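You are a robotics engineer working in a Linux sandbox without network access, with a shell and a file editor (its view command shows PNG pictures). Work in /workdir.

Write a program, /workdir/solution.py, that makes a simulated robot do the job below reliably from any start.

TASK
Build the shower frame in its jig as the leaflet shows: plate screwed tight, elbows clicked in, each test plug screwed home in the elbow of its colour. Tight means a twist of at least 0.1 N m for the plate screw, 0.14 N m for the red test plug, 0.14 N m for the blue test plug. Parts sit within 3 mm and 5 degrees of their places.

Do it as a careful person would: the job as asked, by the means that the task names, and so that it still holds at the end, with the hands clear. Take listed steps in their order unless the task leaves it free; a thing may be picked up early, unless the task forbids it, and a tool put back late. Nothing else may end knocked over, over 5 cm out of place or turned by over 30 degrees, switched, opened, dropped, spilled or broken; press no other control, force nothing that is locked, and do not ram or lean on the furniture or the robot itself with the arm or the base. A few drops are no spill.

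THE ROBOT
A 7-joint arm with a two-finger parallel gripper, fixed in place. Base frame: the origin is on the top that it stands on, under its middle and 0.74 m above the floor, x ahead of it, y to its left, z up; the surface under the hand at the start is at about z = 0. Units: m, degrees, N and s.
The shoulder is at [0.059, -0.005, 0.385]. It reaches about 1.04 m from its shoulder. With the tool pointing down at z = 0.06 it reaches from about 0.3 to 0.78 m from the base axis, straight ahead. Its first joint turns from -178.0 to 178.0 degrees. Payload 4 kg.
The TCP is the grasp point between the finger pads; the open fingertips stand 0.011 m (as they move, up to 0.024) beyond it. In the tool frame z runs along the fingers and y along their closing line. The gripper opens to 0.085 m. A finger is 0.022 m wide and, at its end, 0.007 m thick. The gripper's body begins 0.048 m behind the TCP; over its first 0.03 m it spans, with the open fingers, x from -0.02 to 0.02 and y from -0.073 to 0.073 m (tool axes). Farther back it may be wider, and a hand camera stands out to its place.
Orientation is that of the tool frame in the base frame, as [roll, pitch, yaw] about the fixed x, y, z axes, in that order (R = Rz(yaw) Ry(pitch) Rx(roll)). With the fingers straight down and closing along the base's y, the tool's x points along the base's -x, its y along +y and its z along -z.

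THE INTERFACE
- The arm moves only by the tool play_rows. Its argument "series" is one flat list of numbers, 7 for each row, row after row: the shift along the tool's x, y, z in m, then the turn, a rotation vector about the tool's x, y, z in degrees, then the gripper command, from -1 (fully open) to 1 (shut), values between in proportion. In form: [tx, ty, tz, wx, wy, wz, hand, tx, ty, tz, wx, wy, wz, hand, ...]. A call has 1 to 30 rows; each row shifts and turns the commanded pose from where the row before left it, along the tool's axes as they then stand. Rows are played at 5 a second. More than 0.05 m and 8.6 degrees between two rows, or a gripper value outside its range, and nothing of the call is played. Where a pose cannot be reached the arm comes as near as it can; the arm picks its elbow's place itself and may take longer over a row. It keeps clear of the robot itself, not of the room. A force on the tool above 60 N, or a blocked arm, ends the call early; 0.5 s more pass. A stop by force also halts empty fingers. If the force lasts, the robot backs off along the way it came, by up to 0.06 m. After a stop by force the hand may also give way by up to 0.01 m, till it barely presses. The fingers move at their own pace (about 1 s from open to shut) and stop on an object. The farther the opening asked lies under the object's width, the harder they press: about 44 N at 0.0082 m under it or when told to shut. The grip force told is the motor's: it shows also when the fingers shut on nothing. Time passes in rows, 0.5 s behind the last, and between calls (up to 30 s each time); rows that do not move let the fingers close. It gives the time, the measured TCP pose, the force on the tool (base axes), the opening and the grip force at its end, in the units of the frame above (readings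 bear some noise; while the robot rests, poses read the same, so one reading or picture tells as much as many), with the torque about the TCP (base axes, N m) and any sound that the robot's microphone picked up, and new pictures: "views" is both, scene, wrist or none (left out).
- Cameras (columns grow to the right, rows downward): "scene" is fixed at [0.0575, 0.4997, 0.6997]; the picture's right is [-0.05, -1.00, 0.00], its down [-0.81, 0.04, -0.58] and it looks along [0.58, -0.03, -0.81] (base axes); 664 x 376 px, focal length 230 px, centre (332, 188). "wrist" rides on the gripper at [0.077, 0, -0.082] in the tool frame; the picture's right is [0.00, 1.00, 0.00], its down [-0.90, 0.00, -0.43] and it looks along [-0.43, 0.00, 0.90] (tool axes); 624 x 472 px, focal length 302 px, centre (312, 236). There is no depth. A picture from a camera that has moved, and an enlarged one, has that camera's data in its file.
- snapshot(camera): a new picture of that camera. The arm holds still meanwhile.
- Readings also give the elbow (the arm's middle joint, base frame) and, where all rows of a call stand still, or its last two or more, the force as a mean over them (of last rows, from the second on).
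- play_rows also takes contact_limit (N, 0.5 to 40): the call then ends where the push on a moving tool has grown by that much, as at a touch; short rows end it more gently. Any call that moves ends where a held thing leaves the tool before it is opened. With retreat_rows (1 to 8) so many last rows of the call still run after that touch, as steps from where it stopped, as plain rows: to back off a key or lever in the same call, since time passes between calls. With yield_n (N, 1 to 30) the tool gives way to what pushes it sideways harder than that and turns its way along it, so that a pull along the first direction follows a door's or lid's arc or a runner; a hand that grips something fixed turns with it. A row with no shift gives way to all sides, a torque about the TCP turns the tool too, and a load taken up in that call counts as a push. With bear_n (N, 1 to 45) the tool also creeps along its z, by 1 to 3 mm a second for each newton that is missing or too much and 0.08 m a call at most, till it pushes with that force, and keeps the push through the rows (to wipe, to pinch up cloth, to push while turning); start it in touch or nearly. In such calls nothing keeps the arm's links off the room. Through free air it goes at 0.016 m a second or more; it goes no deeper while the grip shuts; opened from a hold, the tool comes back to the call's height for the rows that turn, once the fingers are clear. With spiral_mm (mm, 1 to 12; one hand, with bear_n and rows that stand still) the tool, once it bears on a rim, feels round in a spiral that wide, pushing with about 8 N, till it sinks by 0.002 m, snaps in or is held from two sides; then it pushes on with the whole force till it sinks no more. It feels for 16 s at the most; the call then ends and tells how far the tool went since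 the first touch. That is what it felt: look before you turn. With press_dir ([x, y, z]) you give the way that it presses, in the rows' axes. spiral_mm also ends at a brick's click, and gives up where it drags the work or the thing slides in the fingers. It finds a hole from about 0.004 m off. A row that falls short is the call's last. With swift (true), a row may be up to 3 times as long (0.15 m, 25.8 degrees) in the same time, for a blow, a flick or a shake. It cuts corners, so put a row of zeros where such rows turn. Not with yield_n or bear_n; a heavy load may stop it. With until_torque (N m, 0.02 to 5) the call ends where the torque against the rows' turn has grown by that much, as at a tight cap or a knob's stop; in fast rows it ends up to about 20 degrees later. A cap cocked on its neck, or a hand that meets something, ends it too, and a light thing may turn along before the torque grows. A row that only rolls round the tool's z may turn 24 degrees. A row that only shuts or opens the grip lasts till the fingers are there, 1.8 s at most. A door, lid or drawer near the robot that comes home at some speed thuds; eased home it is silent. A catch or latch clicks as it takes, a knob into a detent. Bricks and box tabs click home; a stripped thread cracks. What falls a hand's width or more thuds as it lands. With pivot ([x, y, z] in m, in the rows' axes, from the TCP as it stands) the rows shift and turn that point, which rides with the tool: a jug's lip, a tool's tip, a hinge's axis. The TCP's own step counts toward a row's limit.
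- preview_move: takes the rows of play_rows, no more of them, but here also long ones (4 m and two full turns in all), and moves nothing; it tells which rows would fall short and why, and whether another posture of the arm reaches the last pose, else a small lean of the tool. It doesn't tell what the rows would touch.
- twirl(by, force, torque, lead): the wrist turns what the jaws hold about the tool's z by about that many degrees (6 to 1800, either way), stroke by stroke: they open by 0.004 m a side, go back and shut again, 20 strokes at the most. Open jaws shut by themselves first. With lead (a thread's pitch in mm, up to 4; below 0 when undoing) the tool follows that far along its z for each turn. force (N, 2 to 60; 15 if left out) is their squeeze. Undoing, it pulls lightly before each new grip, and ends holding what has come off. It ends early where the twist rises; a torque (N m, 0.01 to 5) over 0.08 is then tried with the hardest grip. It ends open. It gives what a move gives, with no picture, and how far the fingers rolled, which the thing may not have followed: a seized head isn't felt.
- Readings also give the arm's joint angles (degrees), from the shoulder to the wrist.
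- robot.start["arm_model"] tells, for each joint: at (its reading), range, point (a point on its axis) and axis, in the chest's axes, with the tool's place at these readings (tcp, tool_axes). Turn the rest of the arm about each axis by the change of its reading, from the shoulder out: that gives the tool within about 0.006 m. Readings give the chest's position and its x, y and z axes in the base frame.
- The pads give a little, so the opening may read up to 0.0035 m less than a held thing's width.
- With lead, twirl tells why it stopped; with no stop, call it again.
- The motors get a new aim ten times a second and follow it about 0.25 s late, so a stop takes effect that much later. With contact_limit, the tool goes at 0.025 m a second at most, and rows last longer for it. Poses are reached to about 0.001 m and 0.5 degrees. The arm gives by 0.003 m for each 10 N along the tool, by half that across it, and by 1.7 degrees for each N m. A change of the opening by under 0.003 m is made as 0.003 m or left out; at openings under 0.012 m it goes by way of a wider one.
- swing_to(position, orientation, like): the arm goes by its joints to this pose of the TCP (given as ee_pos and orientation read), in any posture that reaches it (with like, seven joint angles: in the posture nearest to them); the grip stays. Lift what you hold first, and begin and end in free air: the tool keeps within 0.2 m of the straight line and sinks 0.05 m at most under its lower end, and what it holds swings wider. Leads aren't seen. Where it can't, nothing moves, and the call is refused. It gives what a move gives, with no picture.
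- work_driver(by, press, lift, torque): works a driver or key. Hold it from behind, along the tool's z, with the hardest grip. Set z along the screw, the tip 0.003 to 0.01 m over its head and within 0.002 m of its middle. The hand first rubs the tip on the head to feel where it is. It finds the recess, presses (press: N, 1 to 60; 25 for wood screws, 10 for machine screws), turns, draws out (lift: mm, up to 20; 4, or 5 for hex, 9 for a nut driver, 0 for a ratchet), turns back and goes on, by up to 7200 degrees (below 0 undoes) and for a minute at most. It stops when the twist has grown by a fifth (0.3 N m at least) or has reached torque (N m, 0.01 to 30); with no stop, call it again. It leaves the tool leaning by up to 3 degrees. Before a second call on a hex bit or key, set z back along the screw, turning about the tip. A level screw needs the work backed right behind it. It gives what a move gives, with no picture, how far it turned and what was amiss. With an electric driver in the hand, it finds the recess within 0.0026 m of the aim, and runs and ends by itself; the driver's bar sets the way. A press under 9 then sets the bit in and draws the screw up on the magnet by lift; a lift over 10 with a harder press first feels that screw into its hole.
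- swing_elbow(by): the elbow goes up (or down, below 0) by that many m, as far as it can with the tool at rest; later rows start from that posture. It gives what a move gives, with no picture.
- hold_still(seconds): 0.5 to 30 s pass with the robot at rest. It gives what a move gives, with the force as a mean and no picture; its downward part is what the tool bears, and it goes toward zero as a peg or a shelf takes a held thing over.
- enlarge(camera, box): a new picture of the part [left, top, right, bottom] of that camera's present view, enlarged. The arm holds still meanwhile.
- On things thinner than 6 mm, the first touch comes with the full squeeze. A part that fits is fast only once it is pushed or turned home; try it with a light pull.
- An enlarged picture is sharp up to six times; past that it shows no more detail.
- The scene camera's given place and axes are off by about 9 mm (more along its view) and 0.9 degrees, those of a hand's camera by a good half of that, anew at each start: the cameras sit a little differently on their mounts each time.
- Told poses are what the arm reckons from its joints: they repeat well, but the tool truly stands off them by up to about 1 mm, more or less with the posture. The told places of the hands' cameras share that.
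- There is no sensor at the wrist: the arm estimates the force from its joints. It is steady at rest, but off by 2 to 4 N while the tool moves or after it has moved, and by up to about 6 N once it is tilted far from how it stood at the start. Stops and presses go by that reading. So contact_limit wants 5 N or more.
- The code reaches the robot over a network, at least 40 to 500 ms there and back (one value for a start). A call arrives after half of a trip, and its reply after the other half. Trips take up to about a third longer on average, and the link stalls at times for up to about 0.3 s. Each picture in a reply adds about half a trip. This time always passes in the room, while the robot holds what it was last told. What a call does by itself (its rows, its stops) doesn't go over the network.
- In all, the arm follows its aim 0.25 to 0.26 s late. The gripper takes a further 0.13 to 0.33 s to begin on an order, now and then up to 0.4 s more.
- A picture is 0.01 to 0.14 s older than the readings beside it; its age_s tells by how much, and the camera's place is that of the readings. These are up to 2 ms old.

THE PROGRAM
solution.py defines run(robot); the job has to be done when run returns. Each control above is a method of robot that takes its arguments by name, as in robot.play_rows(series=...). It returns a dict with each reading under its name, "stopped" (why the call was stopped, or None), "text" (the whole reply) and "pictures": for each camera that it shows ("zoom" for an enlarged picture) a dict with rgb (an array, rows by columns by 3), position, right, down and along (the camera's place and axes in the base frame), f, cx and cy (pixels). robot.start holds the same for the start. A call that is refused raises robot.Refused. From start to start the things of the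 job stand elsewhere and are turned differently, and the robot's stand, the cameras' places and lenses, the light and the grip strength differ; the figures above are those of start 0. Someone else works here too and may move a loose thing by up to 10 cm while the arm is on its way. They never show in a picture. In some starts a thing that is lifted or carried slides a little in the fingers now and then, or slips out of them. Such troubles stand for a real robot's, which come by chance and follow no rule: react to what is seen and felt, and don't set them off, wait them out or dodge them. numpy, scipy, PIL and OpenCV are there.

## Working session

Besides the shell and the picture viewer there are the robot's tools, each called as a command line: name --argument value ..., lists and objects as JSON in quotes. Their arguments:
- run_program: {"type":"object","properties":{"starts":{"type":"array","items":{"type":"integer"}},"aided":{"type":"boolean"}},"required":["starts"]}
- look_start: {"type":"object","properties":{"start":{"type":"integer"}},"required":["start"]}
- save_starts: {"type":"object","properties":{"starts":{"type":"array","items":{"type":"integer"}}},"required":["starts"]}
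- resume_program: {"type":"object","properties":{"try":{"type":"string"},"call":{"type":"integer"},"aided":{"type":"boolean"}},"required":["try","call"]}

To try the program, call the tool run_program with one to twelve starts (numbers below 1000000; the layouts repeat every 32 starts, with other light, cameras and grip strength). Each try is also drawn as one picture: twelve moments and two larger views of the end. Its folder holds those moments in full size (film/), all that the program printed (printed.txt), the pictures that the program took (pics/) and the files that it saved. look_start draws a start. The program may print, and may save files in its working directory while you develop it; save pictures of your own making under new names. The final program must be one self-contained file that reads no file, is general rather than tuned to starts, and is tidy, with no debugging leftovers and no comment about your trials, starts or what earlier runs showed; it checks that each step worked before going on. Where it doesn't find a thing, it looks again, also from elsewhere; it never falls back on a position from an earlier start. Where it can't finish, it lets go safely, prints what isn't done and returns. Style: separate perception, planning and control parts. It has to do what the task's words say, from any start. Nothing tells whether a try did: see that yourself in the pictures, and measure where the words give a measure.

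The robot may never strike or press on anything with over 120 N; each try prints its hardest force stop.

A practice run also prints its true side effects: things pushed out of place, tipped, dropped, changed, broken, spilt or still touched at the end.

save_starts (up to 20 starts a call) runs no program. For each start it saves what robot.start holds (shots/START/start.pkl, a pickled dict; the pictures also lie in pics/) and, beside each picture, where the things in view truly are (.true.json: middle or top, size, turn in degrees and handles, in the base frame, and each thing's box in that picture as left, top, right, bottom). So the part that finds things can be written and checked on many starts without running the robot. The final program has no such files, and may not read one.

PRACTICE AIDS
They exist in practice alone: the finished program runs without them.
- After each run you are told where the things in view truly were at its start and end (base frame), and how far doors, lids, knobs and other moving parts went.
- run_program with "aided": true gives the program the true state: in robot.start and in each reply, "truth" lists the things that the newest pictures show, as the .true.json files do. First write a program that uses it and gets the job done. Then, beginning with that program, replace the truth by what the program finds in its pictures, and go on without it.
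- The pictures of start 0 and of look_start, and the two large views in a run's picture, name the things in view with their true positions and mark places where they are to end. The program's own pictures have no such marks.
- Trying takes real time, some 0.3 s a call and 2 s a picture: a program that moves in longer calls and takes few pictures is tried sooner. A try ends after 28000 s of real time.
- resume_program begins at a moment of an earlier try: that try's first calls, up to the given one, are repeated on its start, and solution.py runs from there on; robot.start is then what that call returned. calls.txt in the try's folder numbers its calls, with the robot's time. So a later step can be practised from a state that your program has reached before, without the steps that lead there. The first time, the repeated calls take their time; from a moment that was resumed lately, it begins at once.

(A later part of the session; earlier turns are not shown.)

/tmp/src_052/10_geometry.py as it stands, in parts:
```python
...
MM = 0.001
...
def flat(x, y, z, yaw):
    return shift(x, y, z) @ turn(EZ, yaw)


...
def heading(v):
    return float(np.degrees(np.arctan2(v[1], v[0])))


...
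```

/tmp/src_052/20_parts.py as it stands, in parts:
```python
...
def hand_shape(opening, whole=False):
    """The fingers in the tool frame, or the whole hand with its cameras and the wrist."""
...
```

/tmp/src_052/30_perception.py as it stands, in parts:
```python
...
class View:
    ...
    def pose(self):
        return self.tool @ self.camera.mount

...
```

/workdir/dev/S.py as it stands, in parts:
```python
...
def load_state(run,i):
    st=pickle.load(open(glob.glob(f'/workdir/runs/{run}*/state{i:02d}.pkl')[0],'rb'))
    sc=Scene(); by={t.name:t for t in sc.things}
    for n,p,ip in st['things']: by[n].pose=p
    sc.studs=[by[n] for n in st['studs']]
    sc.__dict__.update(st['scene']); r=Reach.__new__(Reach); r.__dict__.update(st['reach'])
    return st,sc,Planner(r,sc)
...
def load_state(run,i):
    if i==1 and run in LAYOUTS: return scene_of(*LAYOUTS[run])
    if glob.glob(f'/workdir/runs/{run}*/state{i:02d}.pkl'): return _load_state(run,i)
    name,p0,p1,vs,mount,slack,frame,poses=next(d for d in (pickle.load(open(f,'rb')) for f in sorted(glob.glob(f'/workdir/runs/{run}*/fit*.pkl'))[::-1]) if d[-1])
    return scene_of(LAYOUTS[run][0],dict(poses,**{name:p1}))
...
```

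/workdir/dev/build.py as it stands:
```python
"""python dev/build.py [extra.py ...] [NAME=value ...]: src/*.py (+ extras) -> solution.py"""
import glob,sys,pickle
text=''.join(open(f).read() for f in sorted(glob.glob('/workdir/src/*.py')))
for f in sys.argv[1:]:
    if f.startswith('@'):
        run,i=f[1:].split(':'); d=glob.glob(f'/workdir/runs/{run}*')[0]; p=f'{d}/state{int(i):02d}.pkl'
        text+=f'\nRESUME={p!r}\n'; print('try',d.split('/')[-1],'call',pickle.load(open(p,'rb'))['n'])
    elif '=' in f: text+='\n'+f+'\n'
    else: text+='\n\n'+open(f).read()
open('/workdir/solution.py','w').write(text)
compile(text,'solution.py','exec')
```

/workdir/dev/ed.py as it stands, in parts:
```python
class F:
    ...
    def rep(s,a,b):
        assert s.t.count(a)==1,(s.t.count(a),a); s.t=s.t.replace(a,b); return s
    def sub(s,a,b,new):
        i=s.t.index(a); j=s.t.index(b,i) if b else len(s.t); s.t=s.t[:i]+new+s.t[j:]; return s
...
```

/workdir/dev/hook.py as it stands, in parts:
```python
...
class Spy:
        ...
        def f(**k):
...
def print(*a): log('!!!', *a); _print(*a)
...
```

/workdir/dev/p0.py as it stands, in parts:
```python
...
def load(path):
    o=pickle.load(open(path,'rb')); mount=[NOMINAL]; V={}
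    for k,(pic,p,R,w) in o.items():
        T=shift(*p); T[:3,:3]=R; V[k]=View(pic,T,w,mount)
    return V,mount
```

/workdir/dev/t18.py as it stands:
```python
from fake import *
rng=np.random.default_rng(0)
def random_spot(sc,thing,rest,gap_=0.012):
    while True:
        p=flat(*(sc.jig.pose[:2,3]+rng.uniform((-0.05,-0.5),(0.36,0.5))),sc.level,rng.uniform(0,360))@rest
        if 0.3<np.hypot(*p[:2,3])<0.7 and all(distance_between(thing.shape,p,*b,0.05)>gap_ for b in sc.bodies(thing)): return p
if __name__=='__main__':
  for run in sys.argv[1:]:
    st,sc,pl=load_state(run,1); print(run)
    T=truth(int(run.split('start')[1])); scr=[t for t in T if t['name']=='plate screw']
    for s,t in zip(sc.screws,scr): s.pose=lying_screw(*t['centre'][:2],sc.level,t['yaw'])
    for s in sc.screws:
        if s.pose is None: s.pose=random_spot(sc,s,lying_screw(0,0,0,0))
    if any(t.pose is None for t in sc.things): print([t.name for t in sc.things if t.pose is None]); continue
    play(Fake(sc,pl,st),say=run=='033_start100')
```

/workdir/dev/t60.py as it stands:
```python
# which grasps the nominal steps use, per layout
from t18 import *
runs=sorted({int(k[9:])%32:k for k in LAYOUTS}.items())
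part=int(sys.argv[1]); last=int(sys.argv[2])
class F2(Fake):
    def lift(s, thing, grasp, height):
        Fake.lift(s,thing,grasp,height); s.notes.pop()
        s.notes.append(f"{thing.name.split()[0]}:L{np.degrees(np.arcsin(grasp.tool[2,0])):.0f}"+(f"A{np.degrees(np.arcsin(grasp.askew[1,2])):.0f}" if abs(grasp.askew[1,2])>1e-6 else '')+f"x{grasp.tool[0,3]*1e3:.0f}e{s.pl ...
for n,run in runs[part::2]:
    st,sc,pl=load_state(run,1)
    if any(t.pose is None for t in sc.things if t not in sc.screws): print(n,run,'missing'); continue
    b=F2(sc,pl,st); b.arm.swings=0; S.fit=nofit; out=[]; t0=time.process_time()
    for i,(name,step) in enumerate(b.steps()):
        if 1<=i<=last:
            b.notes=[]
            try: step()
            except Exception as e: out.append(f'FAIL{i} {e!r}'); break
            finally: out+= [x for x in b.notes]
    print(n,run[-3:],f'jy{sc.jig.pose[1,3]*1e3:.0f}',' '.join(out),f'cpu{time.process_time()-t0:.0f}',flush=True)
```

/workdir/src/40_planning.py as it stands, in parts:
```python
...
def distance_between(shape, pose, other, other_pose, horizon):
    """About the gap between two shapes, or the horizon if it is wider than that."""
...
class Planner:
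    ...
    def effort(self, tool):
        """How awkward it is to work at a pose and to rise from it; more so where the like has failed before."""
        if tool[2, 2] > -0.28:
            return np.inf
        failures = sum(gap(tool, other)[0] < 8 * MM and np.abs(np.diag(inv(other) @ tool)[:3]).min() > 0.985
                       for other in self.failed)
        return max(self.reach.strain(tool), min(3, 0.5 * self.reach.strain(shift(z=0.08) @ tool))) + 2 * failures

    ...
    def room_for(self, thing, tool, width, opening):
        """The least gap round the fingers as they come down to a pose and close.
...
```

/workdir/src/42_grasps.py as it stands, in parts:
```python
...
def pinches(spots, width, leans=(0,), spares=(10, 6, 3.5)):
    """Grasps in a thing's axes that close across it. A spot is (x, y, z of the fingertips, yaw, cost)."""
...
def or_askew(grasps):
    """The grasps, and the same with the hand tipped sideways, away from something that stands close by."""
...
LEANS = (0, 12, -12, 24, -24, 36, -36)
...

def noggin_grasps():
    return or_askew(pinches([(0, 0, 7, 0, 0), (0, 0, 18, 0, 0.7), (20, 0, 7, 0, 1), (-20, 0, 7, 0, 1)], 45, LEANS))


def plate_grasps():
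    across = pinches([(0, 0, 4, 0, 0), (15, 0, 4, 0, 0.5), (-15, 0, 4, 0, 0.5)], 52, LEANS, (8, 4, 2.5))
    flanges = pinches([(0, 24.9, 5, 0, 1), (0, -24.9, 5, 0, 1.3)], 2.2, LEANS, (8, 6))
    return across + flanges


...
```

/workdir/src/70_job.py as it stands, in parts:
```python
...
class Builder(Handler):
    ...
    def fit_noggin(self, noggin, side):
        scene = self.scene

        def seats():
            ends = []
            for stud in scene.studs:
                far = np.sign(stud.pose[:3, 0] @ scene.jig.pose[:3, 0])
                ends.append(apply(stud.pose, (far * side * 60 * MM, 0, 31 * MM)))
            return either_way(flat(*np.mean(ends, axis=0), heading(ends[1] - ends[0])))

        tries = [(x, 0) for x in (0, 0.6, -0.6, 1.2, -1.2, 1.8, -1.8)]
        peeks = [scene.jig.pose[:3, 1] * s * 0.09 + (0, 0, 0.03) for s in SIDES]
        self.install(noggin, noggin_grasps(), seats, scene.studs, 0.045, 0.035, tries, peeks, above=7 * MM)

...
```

```bash
cd /workdir && grep -n "weigh clip\|!!!\|refit first stud\|refit second stud" runs/053_start182/log.txt | sed -n 1,60p | cut -c1-200; cat runs/053_start182/printed.txt | head
```

```text
40: fit9 refit second stud s0.80 n314 (259.7 -167.5 0.7 y6.96 t0.0) d[-0.6   0.29  0.12][0.   0.   0.08]
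44: fit10 refit second stud s0.84 n274 (260.1 -167.4 0.1 y6.85 t0.0) d[ 0.37  0.08 -0.63][ 0.   0.  -0.1]
56:!!! right stud in the jig: the second stud has left the fingers
82: fit17 refit second stud s0.34 n175 (332.8 -107.3 106.4 y16.09 t133.5) d[ 7.76 -5.09 -2.2 ][2.25 2.27 3.04]
97:!!! right stud in the jig: found no way to take the second stud
104: fit22 refit second stud s0.66 n366 (296.9 -91.0 32.3 y179.95 t63.5) d[-0.05 -0.62  0.72][ 0.   -0.11 -0.05]
107: fit23 refit second stud s0.69 n372 (296.9 -91.2 31.9 y-179.98 t63.5) d[ 0.04 -0.25 -0.37][-0.    0.06  0.03]
134: fit29 refit second stud s0.82 n314 (543.7 -324.1 0.2 y86.25 t0.0) d[ 0.54 -0.28 -0.35][ 0.    0.   -0.06]
138: fit30 refit second stud s0.83 n275 (543.4 -323.9 -0.0 y86.30 t0.0) d[ 0.16  0.3  -0.26][0.   0.   0.05]
160: fit34 refit second stud s0.75 n855 (297.0 -69.4 15.6 y-179.96 t0.2) d[-0.7  -0.86  0.45][-0.18  0.02  0.03]
166: fit36 refit first stud s0.76 n322 (254.9 508.6 0.4 y-0.54 t0.0) d[-0.67 -0.35 -0.14][ 0.    0.   -0.25]
170: fit37 refit first stud s0.82 n294 (255.0 509.0 0.3 y-0.56 t0.0) d[ 0.11  0.38 -0.17][ 0.    0.   -0.02]
192: fit41 refit first stud s0.73 n744 (297.0 200.5 15.7 y-0.08 t0.2) d[1.59 0.45 0.92][-0.21  0.03 -0.06]
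215: fit48 refit second stud s0.70 n264 (296.8 -69.7 15.0 y-179.97 t0.0) d[ 0.22  0.28 -0.16][ 0.    0.   -0.01]
216: fit49 refit first stud s0.83 n188 (296.7 200.7 14.9 y-0.01 t0.0) d[-0.3   0.17  0.07][0.   0.   0.07]
237: fit53 weigh clip noggin s0.78 n298 d[-0.52  2.37 -0.84][ 4.76 -0.09 -1.72]
241:!!! clip noggin on the studs: found no free way for the hand
270: fit59 weigh clip noggin s0.78 n125 d[-0.04  0.46 -0.  ][-0.1  -0.02 -0.54]
278: fit60 weigh clip noggin s0.70 n124 d[0.18 1.04 0.07][-0.21  0.08 -0.72]
279: fit61 refit second stud s0.71 n197 (296.9 -68.3 15.3 y179.75 t0.0) d[-0.16 -1.39  0.31][ 0.    0.   -0.28]
280: fit62 refit first stud s0.00 n0 (296.7 200.7 14.9 y-0.01 t0.0) d[0. 0. 0.][0. 0. 0.]
299:!!! clip noggin on the studs: the clip noggin stays 10 mm over its seat
330: fit68 weigh clip noggin s0.87 n129 d[-0.22 -0.16 -0.16][-0.19 -0.04  0.01]
333:!!! clip noggin on the studs: the clip noggin has left the fingers
355: fit74 weigh clip noggin s0.73 n123 d[-0.13  1.27 -0.31][-0.29  0.02 -0.98]
363: fit75 weigh clip noggin s0.77 n125 d[ 0.49 -0.04  0.1 ][0.23 0.11 0.02]
364: fit76 refit second stud s0.74 n196 (296.3 -68.0 15.6 y179.96 t0.0) d[ 0.66 -0.27  0.27][0.   0.   0.21]
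365: fit77 refit first stud s0.00 n0 (296.7 200.7 14.9 y-0.01 t0.0) d[0. 0. 0.][0. 0. 0.]
384:!!! clip noggin on the studs: the clip noggin stays 25 mm over its seat
388:!!! clip noggin on the studs: the clip noggin has left the fingers
411: fit83 weigh clip noggin s0.82 n127 d[-0.54  1.41 -0.28][-0.54 -0.03 -1.13]
419: fit84 weigh clip noggin s0.79 n130 d[ 0.29 -1.62  0.06][0.51 0.09 1.28]
420: fit85 refit second stud s0.76 n190 (295.7 -67.6 15.3 y179.73 t0.0) d[ 0.58 -0.43 -0.24][ 0.    0.   -0.24]
421: fit86 refit first stud s0.00 n0 (296.7 200.7 14.9 y-0.01 t0.0) d[0. 0. 0.][0. 0. 0.]
555:!!! DROP first plate screw [0.43 0.03 0.16]
558:!!! first plate screw in its insert: the first plate screw has left the fingers
689:!!! DROP first plate screw [ 0.48 -0.04  0.16]
692:!!! first plate screw in its insert: the first plate screw has left the fingers
749:!!! DROP first plate screw [0.44 0.03 0.16]
752:!!! first plate screw in its insert: the first plate screw has left the fingers
865:!!! first plate screw in its insert: the fingers met something on their way down to the first plate screw
883:!!! first plate screw in its insert: the fingers met something on their way down to the first plate screw
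900:!!! first plate screw in its insert: the fingers met something on their way down to the first plate screw
917:!!! first plate screw in its insert: the fingers met something on their way down to the first plate screw
925:!!! <run_path>.Trouble: GAVE UP first plate screw in its insert
right stud in the jig: the second stud has left the fingers
right stud in the jig: found no way to take the second stud
clip noggin on the studs: found no free way for the hand
clip noggin on the studs: the clip noggin stays 10 mm over its seat
clip noggin on the studs: the clip noggin has left the fingers
clip noggin on the studs: the clip noggin stays 25 mm over its seat
clip noggin on the studs: the clip noggin has left the fingers
DROP first plate screw [0.43 0.03 0.16]
first plate screw in its insert: the first plate screw has left the fingers
DROP first plate screw [ 0.48 -0.04  0.16]
```

```bash
cd /workdir/dev && cat > t61.py <<'E'
from t18 import *
runs=dict({int(k[9:])%32:k for k in LAYOUTS}.items())
for n in map(int,sys.argv[1:]):
    st,sc,pl=load_state(runs[n],1); J=sc.jig.pose
    for t,x,y,z,yaw in [(sc.studs[0],0,-135,15,0),(sc.studs[1],0,135,15,0),(sc.drilled_noggin,60,0,46,90)]:
        t.pose=J@flat(x*MM,y*MM,z*MM,yaw)
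    t=sc.clip_noggin; seat=J@flat(-60*MM,0,46*MM,90); print(n,'jig',J[:2,3]*1e3,heading(J[:3,0]),'noggin',t.pose[:2,3]*1e3,round(heading(t.pose[:3,0])))
    for flip in (0,180):
      for lean in (-48,-36,-24,-12,0,12,24,36):
        row=[]
        for x in (-40,-20,0,20,40):
            g=pinches([(x,0,7,0,0)],45,(lean,))[flip//180]; tool=seat@g.tool
            self_=distance_between(hand_shape(round(g.width+0.004,3),True),g.tool,t.shape,np.eye(4),0.02)*1e3
            row.append(f"e{pl.effort(tool):4.1f} r{pl.room_for(t,tool,g.width,g.width+0.008)*1e3:4.0f} s{self_:3.0f}")
        if any('e inf' not in r for r in row): print(f' f{flip:3d} L{-lean:3d} cam{heading(tool[:3,0]):5.0f}',' | '.join(row))
E
OMP_NUM_THREADS=1 python t61.py 22 24 12 21
```

```text
22 jig [296.1  64.9] 0.0 noggin [248.2 280.9] 0
 f  0 L 48 cam   90 e 2.0 r   2 s -2 | e 2.3 r   2 s -5 | e 3.0 r-inf s-14 | e inf r-inf s-14 | e inf r-inf s-17
 f  0 L-24 cam   90 e inf r-inf s -1 | e inf r-inf s -1 | e 0.9 r  15 s  2 | e 0.5 r  15 s  2 | e 0.1 r  18 s  2
 f  0 L-36 cam   90 e 0.4 r  15 s-15 | e 0.1 r   6 s-10 | e 0.0 r   6 s -8 | e 0.0 r   6 s -8 | e 0.0 r   6 s -4
 f180 L 48 cam  -90 e 2.1 r  25 s-17 | e 2.2 r  12 s-14 | e 2.2 r   2 s-14 | e 2.3 r   2 s -5 | e 2.5 r   2 s -2
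 f180 L 36 cam  -90 e 2.1 r  25 s -8 | e 1.8 r  25 s -6 | e 1.9 r  14 s -8 | e 2.0 r   7 s  2 | e 2.2 r   6 s  1
 f180 L 24 cam  -90 e inf r-inf s  2 | e inf r-inf s  2 | e 2.4 r  25 s  2 | e 2.1 r  21 s  2 | e 1.8 r  22 s  2
24 jig [294.9 -34.2] 0.06 noggin [268.6 183.3] -4
 f  0 L 48 cam   90 e 2.3 r   2 s -2 | e 2.2 r   2 s -5 | e 2.1 r   2 s-14 | e 2.1 r  12 s-14 | e 2.0 r  25 s-17
 f  0 L 36 cam   90 e 2.0 r   6 s  1 | e 1.9 r   7 s  2 | e 2.0 r  14 s -8 | e 2.3 r  25 s -6 | e 3.0 r-inf s -8
 f  0 L 24 cam   90 e 2.3 r  22 s  2 | e inf r-inf s  2 | e inf r-inf s  2 | e inf r-inf s  2 | e inf r-inf s  2
 f  0 L-36 cam   90 e inf r-inf s-15 | e inf r-inf s-10 | e inf r-inf s -8 | e inf r-inf s -8 | e 0.8 r   6 s -4
 f180 L 48 cam  -90 e 3.0 r-inf s-17 | e 3.0 r-inf s-14 | e 2.2 r   2 s-14 | e 2.0 r   2 s -5 | e 2.1 r   2 s -2
 f180 L 36 cam  -90 e inf r-inf s -8 | e inf r-inf s -6 | e inf r-inf s -8 | e inf r-inf s  2 | e 2.4 r   6 s  1
 f180 L-24 cam  -90 e 0.7 r  18 s  2 | e inf r-inf s  2 | e inf r-inf s  2 | e inf r-inf s -1 | e inf r-inf s -1
 f180 L-36 cam  -90 e 0.0 r   6 s -4 | e 0.0 r   6 s -8 | e 0.2 r   6 s -8 | e 0.6 r   6 s-10 | e 3.0 r-inf s-15
12 jig [295.6  64.9] 0.029999999999999992 noggin [330.6 309.5] 0
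 f  0 L 48 cam   90 e 2.0 r   2 s -2 | e 2.3 r   2 s -5 | e 3.0 r-inf s-14 | e inf r-inf s-14 | e inf r-inf s-17
 f  0 L-24 cam   90 e inf r-inf s -1 | e inf r-inf s -1 | e 0.9 r  15 s  2 | e 0.5 r  15 s  2 | e 0.1 r  18 s  2
 f  0 L-36 cam   90 e 0.4 r  15 s-15 | e 0.1 r   6 s-10 | e 0.0 r   6 s -8 | e 0.0 r   6 s -8 | e 0.0 r   6 s -4
 f180 L 48 cam  -90 e 2.1 r  25 s-17 | e 2.2 r  12 s-14 | e 2.2 r   2 s-14 | e 2.3 r   2 s -5 | e 2.5 r   2 s -2
 f180 L 36 cam  -90 e 2.1 r  25 s -8 | e 1.8 r  25 s -6 | e 1.9 r  14 s -8 | e 2.0 r   7 s  2 | e 2.2 r   6 s  1
 f180 L 24 cam  -90 e inf r-inf s  2 | e inf r-inf s  2 | e 2.4 r  25 s  2 | e 2.1 r  21 s  2 | e 1.8 r  22 s  2
21 jig [325.5 -21.3] -44.92 noggin [457.7 197.1] -42
 f  0 L-12 cam   45 e inf r-inf s  2 | e 0.9 r  25 s  2 | e 0.5 r  25 s  2 | e 0.0 r  25 s  2 | e 0.0 r  25 s  2
 f  0 L-24 cam   45 e 0.0 r  25 s -1 | e 0.0 r  18 s -1 | e 0.0 r  15 s  2 | e 0.0 r  15 s  2 | e 0.0 r  18 s  2
 f  0 L-36 cam   45 e 0.0 r  15 s-15 | e 0.0 r   6 s-10 | e 0.0 r   6 s -8 | e 0.0 r   6 s -8 | e 0.0 r   6 s -4
 f180 L 36 cam -135 e 3.0 r  25 s -8 | e inf r  25 s -6 | e inf r  14 s -8 | e inf r   7 s  2 | e inf r   6 s  1
 f180 L 24 cam -135 e 3.0 r  25 s  2 | e 3.0 r  25 s  2 | e 3.0 r  25 s  2 | e inf r  21 s  2 | e inf r  22 s  2
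 f180 L 12 cam -135 e inf r-inf s  2 | e 3.0 r  25 s  2 | e 3.0 r  25 s  2 | e 3.0 r  25 s  2 | e inf r  25 s  2
```

```bash
cd /workdir/dev && python -c "
import pickle
s=pickle.load(open('../shots/24/start.pkl','rb')); print(s['arm_model']['range'])"; cd ..; for r in runs/049* runs/051* runs/053* runs/038* runs/045* runs/046*; do n=${r##*start}; l=$((n%32)); case $l in 12|15|19|22|24|26|1|21|23|28|29|30) echo "$r L$l $(awk '/^=== 4 /,/^=== 5 /' $r/log.txt | grep -o 'weigh clip noggin.*\|!!!.*\|refit .* stud s[0-9.]* n[0-9]*' | sed 's/weigh clip noggin/W/; s/refit //; s/ stud//' | tr '\n' ' ' | cut -c1-330)";; esac; done
```

```text
[[-175.0, 175.0], [-126.0, 126.0], [-175.0, 175.0], [2.0, 145.0], [-175.0, 175.0], [-117.0, 117.0], [-175.0, 175.0]]
runs/049_start172 L12 W s0.80 n61 d[-0.4   0.23 -0.18][0.09 0.09 0.19] !!! clip noggin on thes: the clip noggin has left the fingers W s0.78 n63 d[-0.1   0.1   0.08][ 0.06 -0.05  0.09] W s0.76 n63 d[ 0.28 -0.03  0.09][-0.11  0.09 -0.01] first s0.85 n89 second s0.00 n0 
runs/049_start175 L15 W s0.83 n46 d[ 0.26 -0.41  0.08][-0.06  0.13  0.05] W s0.81 n46 d[ 0.03 -0.05  0.04][ 0.11 -0.05 -0.06] second s0.75 n59 first s0.00 n0 
runs/051_start179 L19 W s0.80 n42 d[ 0.8   0.01 -0.31][-0.11 -0.26 -0.16] W s0.69 n34 d[-1.63 -0.24  2.55][ 0.04 -0.55 -0.14] first s0.72 n154 second s0.00 n0 
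runs/051_start181 L21 W s0.74 n290 d[-0.08  0.31 -0.17][-0.03  0.08 -0.06] W s0.75 n290 d[ 0.01 -0.    0.06][-0.03  0.    0.01] second s0.82 n73 first s0.80 n111 
runs/051_start182 L22 W s0.78 n295 d[-0.46  2.51 -0.66][ 5.13 -0.08 -2.  ] !!! clip noggin on thes: found no free way for the hand W s0.79 n129 d[-0.21  1.22 -0.62][-0.45 -0.01 -1.03] W s0.76 n132 d[ 0.34 -1.31  0.1 ][0.55 0.13 1.04] first s0.70 n199 second s0.00 n0 
runs/051_start183 L23 W s0.79 n240 d[-0.2   2.23 -0.52][ 2.34 -0.25 -1.36] W s0.79 n238 d[ 0.04 -0.09 -0.08][-0.21 -0.31  0.3 ] second s0.74 n123 first s0.92 n55 
runs/051_start184 L24 W s0.68 n275 d[-1.02  2.99 -2.23][ 4.89 -0.71 -3.55] W s0.80 n277 d[-0.48 -0.04  0.63][-0.14  0.53  0.14] first s0.95 n49 second s0.82 n285 !!! clip noggin on thes: the clip noggin stays 18 mm over its seat W s0.79 n91 d[-0.09 -0.17 -0.16][ 0.02 -0.08  0.03] W s0.80 n91 d[0.22 0.   0.01][-0.07  0.05 -0.01] first s0.95 n41 second
runs/053_start181 L21 W s0.75 n296 d[-0.09  0.18 -0.24][-0.04  0.18  0.12] W s0.74 n294 d[-0.01  0.    0.06][-0.06  0.02 -0.01] second s0.83 n77 first s0.81 n113 
runs/053_start182 L22 W s0.78 n298 d[-0.52  2.37 -0.84][ 4.76 -0.09 -1.72] !!! clip noggin on thes: found no free way for the hand W s0.78 n125 d[-0.04  0.46 -0.  ][-0.1  -0.02 -0.54] W s0.70 n124 d[0.18 1.04 0.07][-0.21  0.08 -0.72] second s0.71 n197 first s0.00 n0 !!! clip noggin on thes: the clip noggin stays 10 mm over its seat W s0.87 n129 d[-0.
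runs/053_start184 L24 W s0.81 n270 d[-1.07  1.37 -1.51][ 2.94 -0.12 -1.94] W s0.85 n270 d[-0.02 -0.05  0.08][-0.1   0.06  0.07] first s0.93 n60 second s0.81 n243 
runs/038_start129 L1 second s0.71 n172 first s0.84 n58 
runs/038_start151 L23 second s0.77 n121 first s0.88 n77 
runs/045_start147 L19 W s0.81 n97 d[ 0.64 -0.04 -0.26][-0.07 -0.12  0.11] W s0.76 n98 d[ 0.04 -0.03 -0.09][ 0.    0.05 -0.03] second s0.71 n141 first s0.00 n0 
runs/045_start149 L21 W s0.85 n279 d[-0.13  0.19 -6.8 ][-0.13  0.66  0.17] !!! DROP clip noggin [0.44 0.18 0.15] [-8. -1. -1.] !!! clip noggin on thes: the clip noggin has left the fingers W s0.84 n253 d[ 0.22  0.02 -0.12][-0.07  0.11 -0.04] W s0.85 n253 d[-0.03  0.02  0.03][ 0.02  0.03 -0.01] second s0.72 n56 first s0.85 n83 
runs/045_start150 L22 W s0.73 n255 d[-0.21  3.07 -0.01][5.93 0.07 3.97] W s0.74 n254 d[-0.18 -0.2   0.11][-0.68 -0.01  0.04] second s0.75 n246 first s0.96 n44 !!! clip noggin on thes: the clip noggin stays 18 mm over its seat W s0.76 n78 d[-0.53  0.06 -0.11][-0.04 -0.03  0.01] !!! clip noggin on thes: the clip noggin has left the fingers W s0.75 n78 
runs/045_start152 L24 
runs/045_start154 L26 W s0.77 n106 d[-0.59  1.04  0.22][ 0.86 -0.38 -1.  ] !!! DROP clip noggin [ 0.33 -0.02  0.16] [-9.  1.  2.] !!! clip noggin on thes: the clip noggin has left the fingers W s0.74 n83 d[-0.31  0.08 -0.48][ 0.12  0.23 -0.05] W s0.71 n83 d[ 0.3   0.03 -0.05][ 0.06  0.01 -0.  ] first s0.00 n0 second s0.71 n108 
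runs/045_start156 L28 
runs/046_start157 L29 
runs/046_start158 L30 
runs/046_start161 L1 W s0.79 n309 d[0.78 0.25 0.09][-0.   -0.07 -0.18] W s0.79 n309 d[ 0.11  0.04 -0.06][ 0.05 -0.   -0.  ] second s0.80 n157 first s0.91 n69 
```

```bash
cd /workdir/dev && cat > _e.py <<'E'
from ed import F
with F('src/42_grasps.py') as f:
    f.sub('def noggin_grasps():','def plate_grasps():','''def noggin_grasps(shape):
    spots = [(x, 0, z, 0, abs(x) / 20 + (z - 7) / 16) for x in (0, 20, -20, 40, -40) for z in (7, 18)]
    return or_askew([grasp for grasp in pinches(spots, 45, LEANS[:5])
                     if distance_between(hand_shape(0.049, True), grasp.tool, shape, np.eye(4), 5 * MM) > MM])


''')
with F('src/70_job.py') as f:
    f.rep('noggin_grasps(), seats','noggin_grasps(noggin.shape), seats')
E
cat ed.py; python _e.py; sed -n 36,50p ../src/42_grasps.py
sed -i 's/+f"x{grasp.tool\[0,3\]\*1e3:.0f}e/+f"x{grasp.tool[0,3]*1e3:.0f}z{apply(grasp.tool,(0,0,fingertip(grasp.width)))[2]*1e3:.0f}e/; s/for n,run in runs\[part::2\]:/for n,run in [r for r in runs if len(sys.argv)<4 or str(r[0]) in sys.argv[3:]][part::2]:/' t60.py
export OMP_NUM_THREADS=1; LL="1 9 12 14 15 19 21 22 23 24 26 27 28 29 30"; (timeout 560 python t60.py 0 4 $LL > /tmp/a0.txt 2>&1 &) ; timeout 560 python t60.py 1 4 $LL > /tmp/a1.txt 2>&1; sleep 15; cat /tmp/a0.txt /tmp/a1.txt | sort -n
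```

```text
class F:
    def __init__(s,p): s.p='/workdir/'+p; s.t=open(s.p).read()
    def rep(s,a,b):
        assert s.t.count(a)==1,(s.t.count(a),a); s.t=s.t.replace(a,b); return s
    def sub(s,a,b,new):
        i=s.t.index(a); j=s.t.index(b,i) if b else len(s.t); s.t=s.t[:i]+new+s.t[j:]; return s
    def __enter__(s): return s
    def __exit__(s,*a):
        if a[0] is None: open(s.p,'w').write(s.t)

def stud_grasps():
    return or_askew(pinches([(0, 0, 38, 0, 0), (0, 0, 46, 0, 0.7)], 38, LEANS))


def noggin_grasps(shape):
    spots = [(x, 0, z, 0, abs(x) / 20 + (z - 7) / 16) for x in (0, 20, -20, 40, -40) for z in (7, 18)]
    return or_askew([grasp for grasp in pinches(spots, 45, LEANS[:5])
                     if distance_between(hand_shape(0.049, True), grasp.tool, shape, np.eye(4), 5 * MM) > MM])


def plate_grasps():
    across = pinches([(0, 0, 4, 0, 0), (15, 0, 4, 0, 0.5), (-15, 0, 4, 0, 0.5)], 52, LEANS, (8, 4, 2.5))
    flanges = pinches([(0, 24.9, 5, 0, 1), (0, -24.9, 5, 0, 1.3)], 2.2, LEANS, (8, 6))
    return across + flanges
1 161 jy165 second:L-12x3z40e0.0 first:L12x-3z40e0.0 drilled:L0x0z7e0.0 clip:L-24x-5z21e0.4 cpu9
9 137 jy265 second:L-12x3z40e0.0 first:L24A-7x-5z41e0.6 drilled:L0x0z7e0.0 clip:L0x0z18e0.0 cpu8
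12 140 jy65 second:L-12x3z40e0.0 first:L0x0z38e0.0 drilled:L0x0z7e0.0 clip:L-24x5z10e0.0 cpu8
14 142 jy165 second:L-24x5z41e0.0 first:L0x0z38e0.0 drilled:L0x0z7e0.0 clip:L-12A7x3z9e0.0 cpu9
15 143 jy65 second:L-12x3z40e0.0 first:L0x0z38e0.0 drilled:L0x0z7e0.0 clip:L-24x-5z10e0.2 cpu7
19 147 jy65 second:L-12x3z40e0.0 first:L0x0z38e0.0 drilled:L0x0z7e0.0 clip:L-24x-5z10e0.3 cpu8
21 149 jy-21 second:L-24x5z41e0.0 first:L0x0z38e0.0 drilled:L0x0z7e0.0 clip:L-24x5z10e0.0 cpu14
22 150 jy65 second:L-12x3z40e0.0 first:L0x0z38e0.0 drilled:L0x0z7e0.0 FAIL4 NoWay('found no free way for the hand') clip:L-24A7x5z21e0.0 cpu9
23 151 jy114 second:L-12x3z40e0.2 first:L0x0z38e0.0 drilled:L0x0z7e0.0 clip:L-24A7x5z10e0.0 cpu8
24 152 jy-34 first:L0x0z38e0.1 second:L-12x-3z40e0.4 drilled:L0x0z7e0.0 clip:L0x-25z23e1.0 down t0 >0 clip:L-24x45z10e0.0 cpu11
26 154 jy-35 first:L0x0z38e0.0 second:L-12x3z40e0.0 drilled:L0x0z7e0.0 clip:L-24A7x45z21e0.0 cpu7
27 155 jy215 second:L-12x3z40e0.0 first:L12x-3z40e0.3 drilled:L0x0z7e0.0 clip:L-12A7x3z20e0.0 cpu11
28 156 jy115 second:L-12x-3z40e0.0 first:L0x0z38e0.0 drilled:L0x0z7e0.0 clip:L-24x-5z10e0.1 cpu8
29 157 jy115 second:L-12x3z40e0.0 first:L0x0z38e0.2 drilled:L0x0z7e0.0 clip:L-24x-45z21e0.2 cpu10
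30 158 jy-21 first:L-24x5z41e0.0 second:L0x0z38e0.0 drilled:L0x0z7e0.0 clip:L-24x5z10e0.0 cpu13
```

```bash
cd /workdir/dev && cat > _e.py <<'E'
from ed import F
with F('src/42_grasps.py') as f:
    f.sub('def noggin_grasps(shape):','def plate_grasps():','''def noggin_grasps(shape):
    """Only those in which the cameras keep clear of the noggin itself."""
    spots = [(x, 0, z, 0, abs(x) / 20 + (z - 7) / 16) for x in (0, 20, -20, 40, -40) for z in (7, 18)]
    return [grasp for grasp in or_askew(pinches(spots, 45, (0, 12, -12))) + pinches(spots, 45, (24, -24))
            if distance_between(hand_shape(0.049, True), grasp.tool, shape, np.eye(4), 5 * MM) > MM]


''')
E
python _e.py
export OMP_NUM_THREADS=1; LL="1 9 12 14 15 19 21 22 23 24 26 27 28 29 30"; (timeout 560 python t60.py 0 4 $LL > /tmp/a0.txt 2>&1 &) ; timeout 560 python t60.py 1 4 $LL > /tmp/a1.txt 2>&1; sleep 15; cat /tmp/a0.txt /tmp/a1.txt | sort -n | sed 's/second.*drilled/drilled/; s/first.*drilled/drilled/'
```

```text
1 161 jy165 drilled:L0x0z7e0.0 clip:L-24x-5z21e0.4 cpu9
9 137 jy265 drilled:L0x0z7e0.0 clip:L0x0z18e0.0 cpu8
12 140 jy65 drilled:L0x0z7e0.0 clip:L-24x5z10e0.0 cpu7
14 142 jy165 drilled:L0x0z7e0.0 clip:L-12A7x3z9e0.0 cpu8
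15 143 jy65 drilled:L0x0z7e0.0 clip:L-24x-5z10e0.2 cpu7
19 147 jy65 drilled:L0x0z7e0.0 clip:L-24x-5z10e0.3 cpu8
21 149 jy-21 drilled:L0x0z7e0.0 clip:L-24x5z10e0.0 cpu13
22 150 jy65 drilled:L0x0z7e0.0 clip:L15x-77z23e0.8 down t0 >0 clip:L-24x5z10e0.0 cpu13
23 151 jy114 drilled:L0x0z7e0.0 clip:L-24x-15z21e0.0 cpu9
24 152 jy-34 drilled:L0x0z7e0.0 clip:L0x-25z23e1.0 down t0 >0 clip:L-24x45z10e0.0 cpu11
26 154 jy-35 drilled:L0x0z7e0.0 clip:L0x0z10e0.0 down t0 >0 clip:L-24x45z10e0.0 cpu10
27 155 jy215 drilled:L0x0z7e0.0 clip:L-12A7x3z20e0.0 cpu11
28 156 jy115 drilled:L0x0z7e0.0 clip:L-24x-5z10e0.1 cpu9
29 157 jy115 drilled:L0x0z7e0.0 clip:L-24x-45z21e0.2 cpu10
30 158 jy-21 drilled:L0x0z7e0.0 clip:L-24x5z10e0.0 cpu14
```

```bash
cd /workdir && python dev/build.py dev/hook.py STOP=5
```

```text
(no output)
```

run_program --starts '[182,184,186,183,189,161,172,179,150,152]' --aided true

```text
start 182: the program ran to its end; ended at 1047 s after 347 calls; force stops 0; side effects: none; picture: runs/054_start182/film.png
truly, at the start (base frame, m): housed stud middle [0.255, 0.508, 0.032], turned -1.0 degrees; housed stud middle [0.26, -0.167, 0.032], turned 7.0 degrees; drilled noggin middle [0.409, 0.371, 0.016], turned 9.0 degrees; clip noggin middle [0.247, 0.281, 0.029], turned 0.0 degrees; mixer plate middle [0.493, 0.132, 0.01], turned -89.0 degrees; plate screw middle [0.449, 0.001, 0.004], turned -53.0 degrees; red elbow tail middle [0.458, -0.362, 0.02], turned -180.0 degrees; red test plug middle [0.633, -0.233, 0.019], turned 53.0 degrees; plate screw middle [0.54, -0.198, 0.004], turned 17.0 degrees; blue elbow tail middle [0.281, -0.272, 0.02], turned -69.0 degrees; blue test plug middle [0.421, -0.198, 0.019], turned -16.0 degrees; leaflet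 middle [0.634, 0.065, 0.133], turned -90.0 degrees
truly, at the end (base frame, m): housed stud middle [0.255, 0.508, 0.032], turned -1.0 degrees; housed stud middle [0.295, -0.063, 0.046], turned 0.0 degrees; drilled noggin middle [0.409, 0.371, 0.016], turned 9.0 degrees; clip noggin middle [0.247, 0.281, 0.029], turned 0.0 degrees; mixer plate middle [0.493, 0.132, 0.01], turned -89.0 degrees; red elbow tail middle [0.458, -0.362, 0.02], turned -180.0 degrees; red test plug middle [0.633, -0.233, 0.019], turned 53.0 degrees; plate screw middle [0.54, -0.198, 0.004], turned 17.0 degrees; blue elbow tail middle [0.281, -0.272, 0.02], turned -69.0 degrees; blue test plug middle [0.421, -0.198, 0.019], turned -16.0 degrees; leaflet middle [0.634, 0.065, 0.133], turned -90.0 degrees
right stud in the jig: the second stud has left the fingers
right stud in the jig: can't find the second stud
right stud in the jig: can't find the second stud
right stud in the jig: can't find the second stud
right stud in the jig: can't find the second stud
right stud in the jig: can't find the second stud
right stud in the jig: can't find the second stud
<run_path>.Trouble: GAVE UP right stud in the jig

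start 184: the program ran to its end; ended at 349 s after 180 calls; force stops 0; side effects: none; picture: runs/054_start184/film.png
truly, at the start (base frame, m): housed stud middle [0.117, 0.359, 0.032], turned 94.0 degrees; housed stud middle [0.179, -0.271, 0.032], turned 3.0 degrees; drilled noggin middle [0.345, 0.309, 0.016], turned -7.0 degrees; clip noggin middle [0.269, 0.183, 0.029], turned -4.0 degrees; mixer plate middle [0.463, 0.006, 0.01], turned -86.0 degrees; plate screw middle [0.512, -0.222, 0.004], turned 47.0 degrees; red elbow tail middle [0.239, -0.417, 0.02], turned -93.0 degrees; red test plug middle [0.443, -0.28, 0.019], turned -61.0 degrees; plate screw middle [0.509, -0.261, 0.004], turned 159.0 degrees; blue elbow tail middle [0.287, -0.332, 0.02], turned -90.0 degrees; blue test plug middle [0.48, -0.346, 0.019], turned 44.0 degrees; leaflet middle [0.635, -0.005, 0.133], turned -90.0 degrees; orange screwdriver middle [0.42, -0.516, 0.015], turned -3.0 degrees
truly, at the end (base frame, m): housed stud middle [0.296, 0.101, 0.047], turned 0.0 degrees; housed stud middle [0.296, -0.169, 0.047], turned 0.0 degrees; drilled noggin middle [0.357, -0.035, 0.062], turned -90.0 degrees; clip noggin middle [0.237, -0.034, 0.075], turned -90.0 degrees; mixer plate middle [0.463, 0.006, 0.01], turned -86.0 degrees; red elbow tail middle [0.239, -0.417, 0.02], turned -93.0 degrees; red test plug middle [0.443, -0.28, 0.019], turned -61.0 degrees; blue elbow tail middle [0.287, -0.332, 0.02], turned -90.0 degrees; blue test plug middle [0.48, -0.346, 0.019], turned 44.0 degrees

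start 186: the program ran to its end; ended at 332 s after 179 calls; force stops 0; side effects: none; picture: runs/054_start186/film.png
truly, at the start (base frame, m): housed stud middle [0.239, 0.38, 0.032], turned 9.0 degrees; housed stud middle [0.198, -0.271, 0.032], turned -10.0 degrees; drilled noggin middle [0.405, 0.283, 0.016], turned -2.0 degrees; clip noggin middle [0.289, 0.19, 0.029], turned 3.0 degrees; mixer plate middle [0.46, 0.033, 0.01], turned -84.0 degrees; red elbow tail middle [0.232, -0.417, 0.02], turned -99.0 degrees; red test plug middle [0.423, -0.296, 0.019], turned -16.0 degrees; blue elbow tail middle [0.286, -0.345, 0.02], turned -91.0 degrees; blue test plug middle [0.444, -0.39, 0.019], turned 80.0 degrees
truly, at the end (base frame, m): housed stud middle [0.296, 0.101, 0.047], turned 0.0 degrees; housed stud middle [0.296, -0.169, 0.047], turned 0.0 degrees; drilled noggin middle [0.357, -0.034, 0.062], turned -90.0 degrees; clip noggin middle [0.236, -0.034, 0.075], turned -90.0 degrees; mixer plate middle [0.46, 0.033, 0.01], turned -84.0 degrees; red elbow tail middle [0.232, -0.417, 0.02], turned -99.0 degrees; red test plug middle [0.423, -0.296, 0.019], turned -16.0 degrees; plate screw middle [0.515, -0.187, 0.004], turned 3.0 degrees; blue elbow tail middle [0.286, -0.345, 0.02], turned -91.0 degrees; blue test plug middle [0.444, -0.39, 0.019], turned 80.0 degrees

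start 183: the program ran to its end; ended at 293 s after 151 calls; force stops 0; side effects: none; picture: runs/054_start183/film.png
truly, at the start (base frame, m): housed stud middle [0.328, 0.613, 0.032], turned -109.0 degrees; housed stud middle [0.257, -0.125, 0.032], turned -1.0 degrees; drilled noggin middle [0.338, 0.445, 0.016], turned 1.0 degrees; clip noggin middle [0.294, 0.342, 0.029], turned 11.0 degrees; mixer plate middle [0.48, 0.152, 0.01], turned -89.0 degrees; red elbow tail middle [0.183, -0.269, 0.02], turned 96.0 degrees; red test plug middle [0.427, -0.082, 0.019], turned -160.0 degrees; blue elbow tail middle [0.305, -0.193, 0.02], turned -83.0 degrees; blue test plug middle [0.525, -0.18, 0.019], turned 81.0 degrees
truly, at the end (base frame, m): housed stud middle [0.296, 0.251, 0.047], turned -180.0 degrees; housed stud middle [0.296, -0.019, 0.047], turned 0.0 degrees; drilled noggin middle [0.356, 0.116, 0.062], turned 90.0 degrees; clip noggin middle [0.236, 0.116, 0.075], turned 90.0 degrees; mixer plate middle [0.48, 0.152, 0.01], turned -89.0 degrees; red elbow tail middle [0.183, -0.269, 0.02], turned 96.0 degrees; red test plug middle [0.427, -0.082, 0.019], turned -160.0 degrees; blue elbow tail middle [0.305, -0.193, 0.02], turned -83.0 degrees; blue test plug middle [0.525, -0.18, 0.019], turned 81.0 degrees; leaflet middle [0.634, 0.115, 0.133], turned -90.0 degrees

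start 189: the program ran to its end; ended at 460 s after 223 calls; force stops 0; side effects: none; picture: runs/054_start189/film.png
truly, at the start (base frame, m): housed stud middle [0.382, 0.621, 0.032], turned -53.0 degrees; housed stud middle [0.346, -0.118, 0.032], turned 8.0 degrees; drilled noggin middle [0.255, 0.437, 0.016], turned 11.0 degrees; clip noggin middle [0.351, 0.333, 0.029], turned -3.0 degrees; mixer plate middle [0.468, 0.171, 0.01], turned -83.0 degrees; plate screw middle [0.509, 0.006, 0.004], turned 101.0 degrees; red elbow tail middle [0.278, -0.257, 0.02], turned -95.0 degrees; red test plug middle [0.43, -0.197, 0.019], turned -55.0 degrees; plate screw middle [0.484, -0.099, 0.004], turned -74.0 degrees; blue elbow tail middle [0.269, -0.195, 0.02], turned -90.0 degrees; blue test plug middle [0.467, -0.258, 0.019], turned 169.0 degrees; leaflet middle [0.634, 0.115, 0.133], turned -90.0 degrees
truly, at the end (base frame, m): housed stud middle [0.296, 0.25, 0.047], turned -180.0 degrees; housed stud middle [0.296, -0.02, 0.047], turned 0.0 degrees; drilled noggin middle [0.356, 0.115, 0.062], turned 90.0 degrees; clip noggin middle [0.236, 0.115, 0.075], turned 90.0 degrees; mixer plate middle [0.468, 0.171, 0.01], turned -83.0 degrees; red elbow tail middle [0.278, -0.257, 0.02], turned -95.0 degrees; red test plug middle [0.43, -0.197, 0.019], turned -55.0 degrees; blue elbow tail middle [0.269, -0.195, 0.02], turned -90.0 degrees; blue test plug middle [0.467, -0.258, 0.019], turned 169.0 degrees; leaflet middle [0.634, 0.115, 0.133], turned -90.0 degrees
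clip noggin on the studs: the clip noggin stays 9 mm over its seat

start 161: the program ran to its end; ended at 313 s after 150 calls; force stops 0; side effects: none; picture: runs/054_start161/film.png
truly, at the start (base frame, m): housed stud middle [0.343, 0.677, 0.032], turned 63.0 degrees; housed stud middle [0.313, -0.054, 0.032], turned -6.0 degrees; drilled noggin middle [0.352, 0.501, 0.016], turned -4.0 degrees; clip noggin middle [0.323, 0.392, 0.029], turned 4.0 degrees; mixer plate middle [0.479, 0.231, 0.01], turned -80.0 degrees; plate screw middle [0.476, -0.081, 0.004], turned 70.0 degrees; red elbow tail middle [0.168, -0.22, 0.02], turned -93.0 degrees; red test plug middle [0.456, -0.254, 0.019], turned -168.0 degrees; plate screw middle [0.48, -0.157, 0.004], turned 123.0 degrees; blue elbow tail middle [0.275, -0.145, 0.02], turned -102.0 degrees; blue test plug middle [0.599, -0.166, 0.019], turned 107.0 degrees; leaflet middle [0.634, 0.165, 0.133], turned -90.0 degrees
truly, at the end (base frame, m): housed stud middle [0.296, 0.301, 0.047], turned 0.0 degrees; housed stud middle [0.296, 0.031, 0.047], turned 0.0 degrees; drilled noggin middle [0.356, 0.166, 0.062], turned 90.0 degrees; clip noggin middle [0.237, 0.166, 0.075], turned -90.0 degrees; mixer plate middle [0.479, 0.231, 0.01], turned -80.0 degrees; red elbow tail middle [0.168, -0.22, 0.02], turned -93.0 degrees; red test plug middle [0.456, -0.254, 0.019], turned -168.0 degrees; blue elbow tail middle [0.275, -0.145, 0.02], turned -102.0 degrees; blue test plug middle [0.599, -0.166, 0.019], turned 107.0 degrees; leaflet middle [0.634, 0.165, 0.133], turned -90.0 degrees

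start 172: the program ran to its end; ended at 494 s after 225 calls; force stops 0; side effects: none; picture: runs/054_start172/film.png
truly, at the start (base frame, m): housed stud middle [0.275, 0.544, 0.032], turned 6.0 degrees; housed stud middle [0.311, -0.178, 0.032], turned 8.0 degrees; drilled noggin middle [0.342, 0.411, 0.016], turned -3.0 degrees; clip noggin middle [0.331, 0.31, 0.029], turned 0.0 degrees; mixer plate middle [0.48, 0.156, 0.01], turned -96.0 degrees; red elbow tail middle [0.258, -0.303, 0.02], turned -88.0 degrees; red test plug middle [0.439, -0.414, 0.019], turned 108.0 degrees; plate screw middle [0.518, -0.181, 0.004], turned 176.0 degrees; blue elbow tail middle [0.269, -0.245, 0.02], turned -90.0 degrees; blue test plug middle [0.477, -0.267, 0.019], turned 73.0 degrees; leaflet middle [0.634, 0.065, 0.133], turned -90.0 degrees
truly, at the end (base frame, m): housed stud middle [0.296, 0.201, 0.047], turned 0.0 degrees; housed stud middle [0.296, -0.069, 0.047], turned 0.0 degrees; drilled noggin middle [0.356, 0.065, 0.062], turned 90.0 degrees; clip noggin middle [0.236, 0.066, 0.075], turned -90.0 degrees; mixer plate middle [0.48, 0.156, 0.01], turned -96.0 degrees; red elbow tail middle [0.258, -0.303, 0.02], turned -88.0 degrees; red test plug middle [0.439, -0.414, 0.019], turned 108.0 degrees; blue elbow tail middle [0.269, -0.245, 0.02], turned -90.0 degrees; blue test plug middle [0.477, -0.267, 0.019], turned 73.0 degrees; leaflet middle [0.634, 0.065, 0.133], turned -90.0 degrees
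left stud in the jig: the second stud stays 7 mm over its seat
clip noggin on the studs: the clip noggin has left the fingers

start 179: the program ran to its end; ended at 340 s after 149 calls; force stops 0; side effects: none; picture: runs/054_start179/film.png
truly, at the start (base frame, m): housed stud middle [0.33, 0.56, 0.032], turned 142.0 degrees; housed stud middle [0.233, -0.186, 0.032], turned 3.0 degrees; drilled noggin middle [0.398, 0.403, 0.016], turned -7.0 degrees; clip noggin middle [0.342, 0.303, 0.029], turned -5.0 degrees; mixer plate middle [0.488, 0.14, 0.01], turned -88.0 degrees; plate screw middle [0.384, -0.145, 0.004], turned -41.0 degrees; red elbow tail middle [0.202, -0.301, 0.02], turned -91.0 degrees; red test plug middle [0.468, -0.4, 0.019], turned -130.0 degrees; plate screw middle [0.578, -0.256, 0.004], turned 28.0 degrees; blue elbow tail middle [0.269, -0.245, 0.02], turned -90.0 degrees; blue test plug middle [0.496, -0.195, 0.019], turned -132.0 degrees; leaflet middle [0.634, 0.065, 0.133], turned -90.0 degrees
truly, at the end (base frame, m): housed stud middle [0.296, 0.201, 0.047], turned 0.0 degrees; housed stud middle [0.296, -0.069, 0.047], turned 0.0 degrees; drilled noggin middle [0.356, 0.066, 0.062], turned 90.0 degrees; clip noggin middle [0.236, 0.066, 0.075], turned -90.0 degrees; mixer plate middle [0.488, 0.14, 0.01], turned -88.0 degrees; red elbow tail middle [0.202, -0.301, 0.02], turned -91.0 degrees; red test plug middle [0.468, -0.4, 0.019], turned -130.0 degrees; blue elbow tail middle [0.269, -0.245, 0.02], turned -90.0 degrees; blue test plug middle [0.496, -0.195, 0.019], turned -132.0 degrees; leaflet middle [0.634, 0.065, 0.133], turned -90.0 degrees

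start 150: the program ran to its end; ended at 395 s after 173 calls; force stops 0; side effects: none; picture: runs/054_start150/film.png
truly, at the start (base frame, m): housed stud middle [0.255, 0.508, 0.032], turned -1.0 degrees; housed stud middle [0.26, -0.167, 0.032], turned 7.0 degrees; drilled noggin middle [0.409, 0.371, 0.016], turned 9.0 degrees; clip noggin middle [0.247, 0.281, 0.029], turned 0.0 degrees; mixer plate middle [0.493, 0.132, 0.01], turned -89.0 degrees; plate screw middle [0.449, 0.001, 0.004], turned -53.0 degrees; red elbow tail middle [0.458, -0.362, 0.02], turned -180.0 degrees; red test plug middle [0.633, -0.233, 0.019], turned 53.0 degrees; plate screw middle [0.54, -0.198, 0.004], turned 17.0 degrees; blue elbow tail middle [0.281, -0.272, 0.02], turned -69.0 degrees; blue test plug middle [0.421, -0.198, 0.019], turned -16.0 degrees; leaflet middle [0.634, 0.065, 0.133], turned -90.0 degrees
truly, at the end (base frame, m): housed stud middle [0.296, 0.201, 0.047], turned 0.0 degrees; housed stud middle [0.296, -0.069, 0.047], turned 0.0 degrees; drilled noggin middle [0.357, 0.065, 0.062], turned 90.0 degrees; clip noggin middle [0.237, 0.066, 0.075], turned 90.0 degrees; mixer plate middle [0.493, 0.132, 0.01], turned -89.0 degrees; red elbow tail middle [0.458, -0.362, 0.02], turned -180.0 degrees; red test plug middle [0.633, -0.233, 0.019], turned 53.0 degrees; blue elbow tail middle [0.281, -0.272, 0.02], turned -69.0 degrees; blue test plug middle [0.421, -0.198, 0.019], turned -16.0 degrees; leaflet middle [0.634, 0.065, 0.133], turned -90.0 degrees

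start 152: the program ran to its end; ended at 419 s after 177 calls; force stops 0; side effects: none; picture: runs/054_start152/film.png
truly, at the start (base frame, m): housed stud middle [0.117, 0.359, 0.032], turned 94.0 degrees; housed stud middle [0.179, -0.271, 0.032], turned 3.0 degrees; drilled noggin middle [0.345, 0.309, 0.016], turned -7.0 degrees; clip noggin middle [0.269, 0.183, 0.029], turned -4.0 degrees; mixer plate middle [0.463, 0.006, 0.01], turned -86.0 degrees; plate screw middle [0.512, -0.222, 0.004], turned 47.0 degrees; red elbow tail middle [0.239, -0.417, 0.02], turned -93.0 degrees; red test plug middle [0.443, -0.28, 0.019], turned -61.0 degrees; plate screw middle [0.509, -0.261, 0.004], turned 159.0 degrees; blue elbow tail middle [0.287, -0.332, 0.02], turned -90.0 degrees; blue test plug middle [0.48, -0.346, 0.019], turned 44.0 degrees; orange screwdriver middle [0.42, -0.516, 0.015], turned -3.0 degrees; leaflet middle [0.635, -0.005, 0.133], turned -90.0 degrees
truly, at the end (base frame, m): housed stud middle [0.296, 0.101, 0.047], turned 0.0 degrees; housed stud middle [0.296, -0.169, 0.047], turned 0.0 degrees; drilled noggin middle [0.356, -0.034, 0.062], turned -90.0 degrees; clip noggin middle [0.237, -0.034, 0.075], turned -90.0 degrees; mixer plate middle [0.463, 0.006, 0.01], turned -86.0 degrees; red elbow tail middle [0.239, -0.417, 0.02], turned -93.0 degrees; red test plug middle [0.443, -0.28, 0.019], turned -61.0 degrees; blue elbow tail middle [0.287, -0.332, 0.02], turned -90.0 degrees; blue test plug middle [0.48, -0.346, 0.019], turned 44.0 degrees
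```

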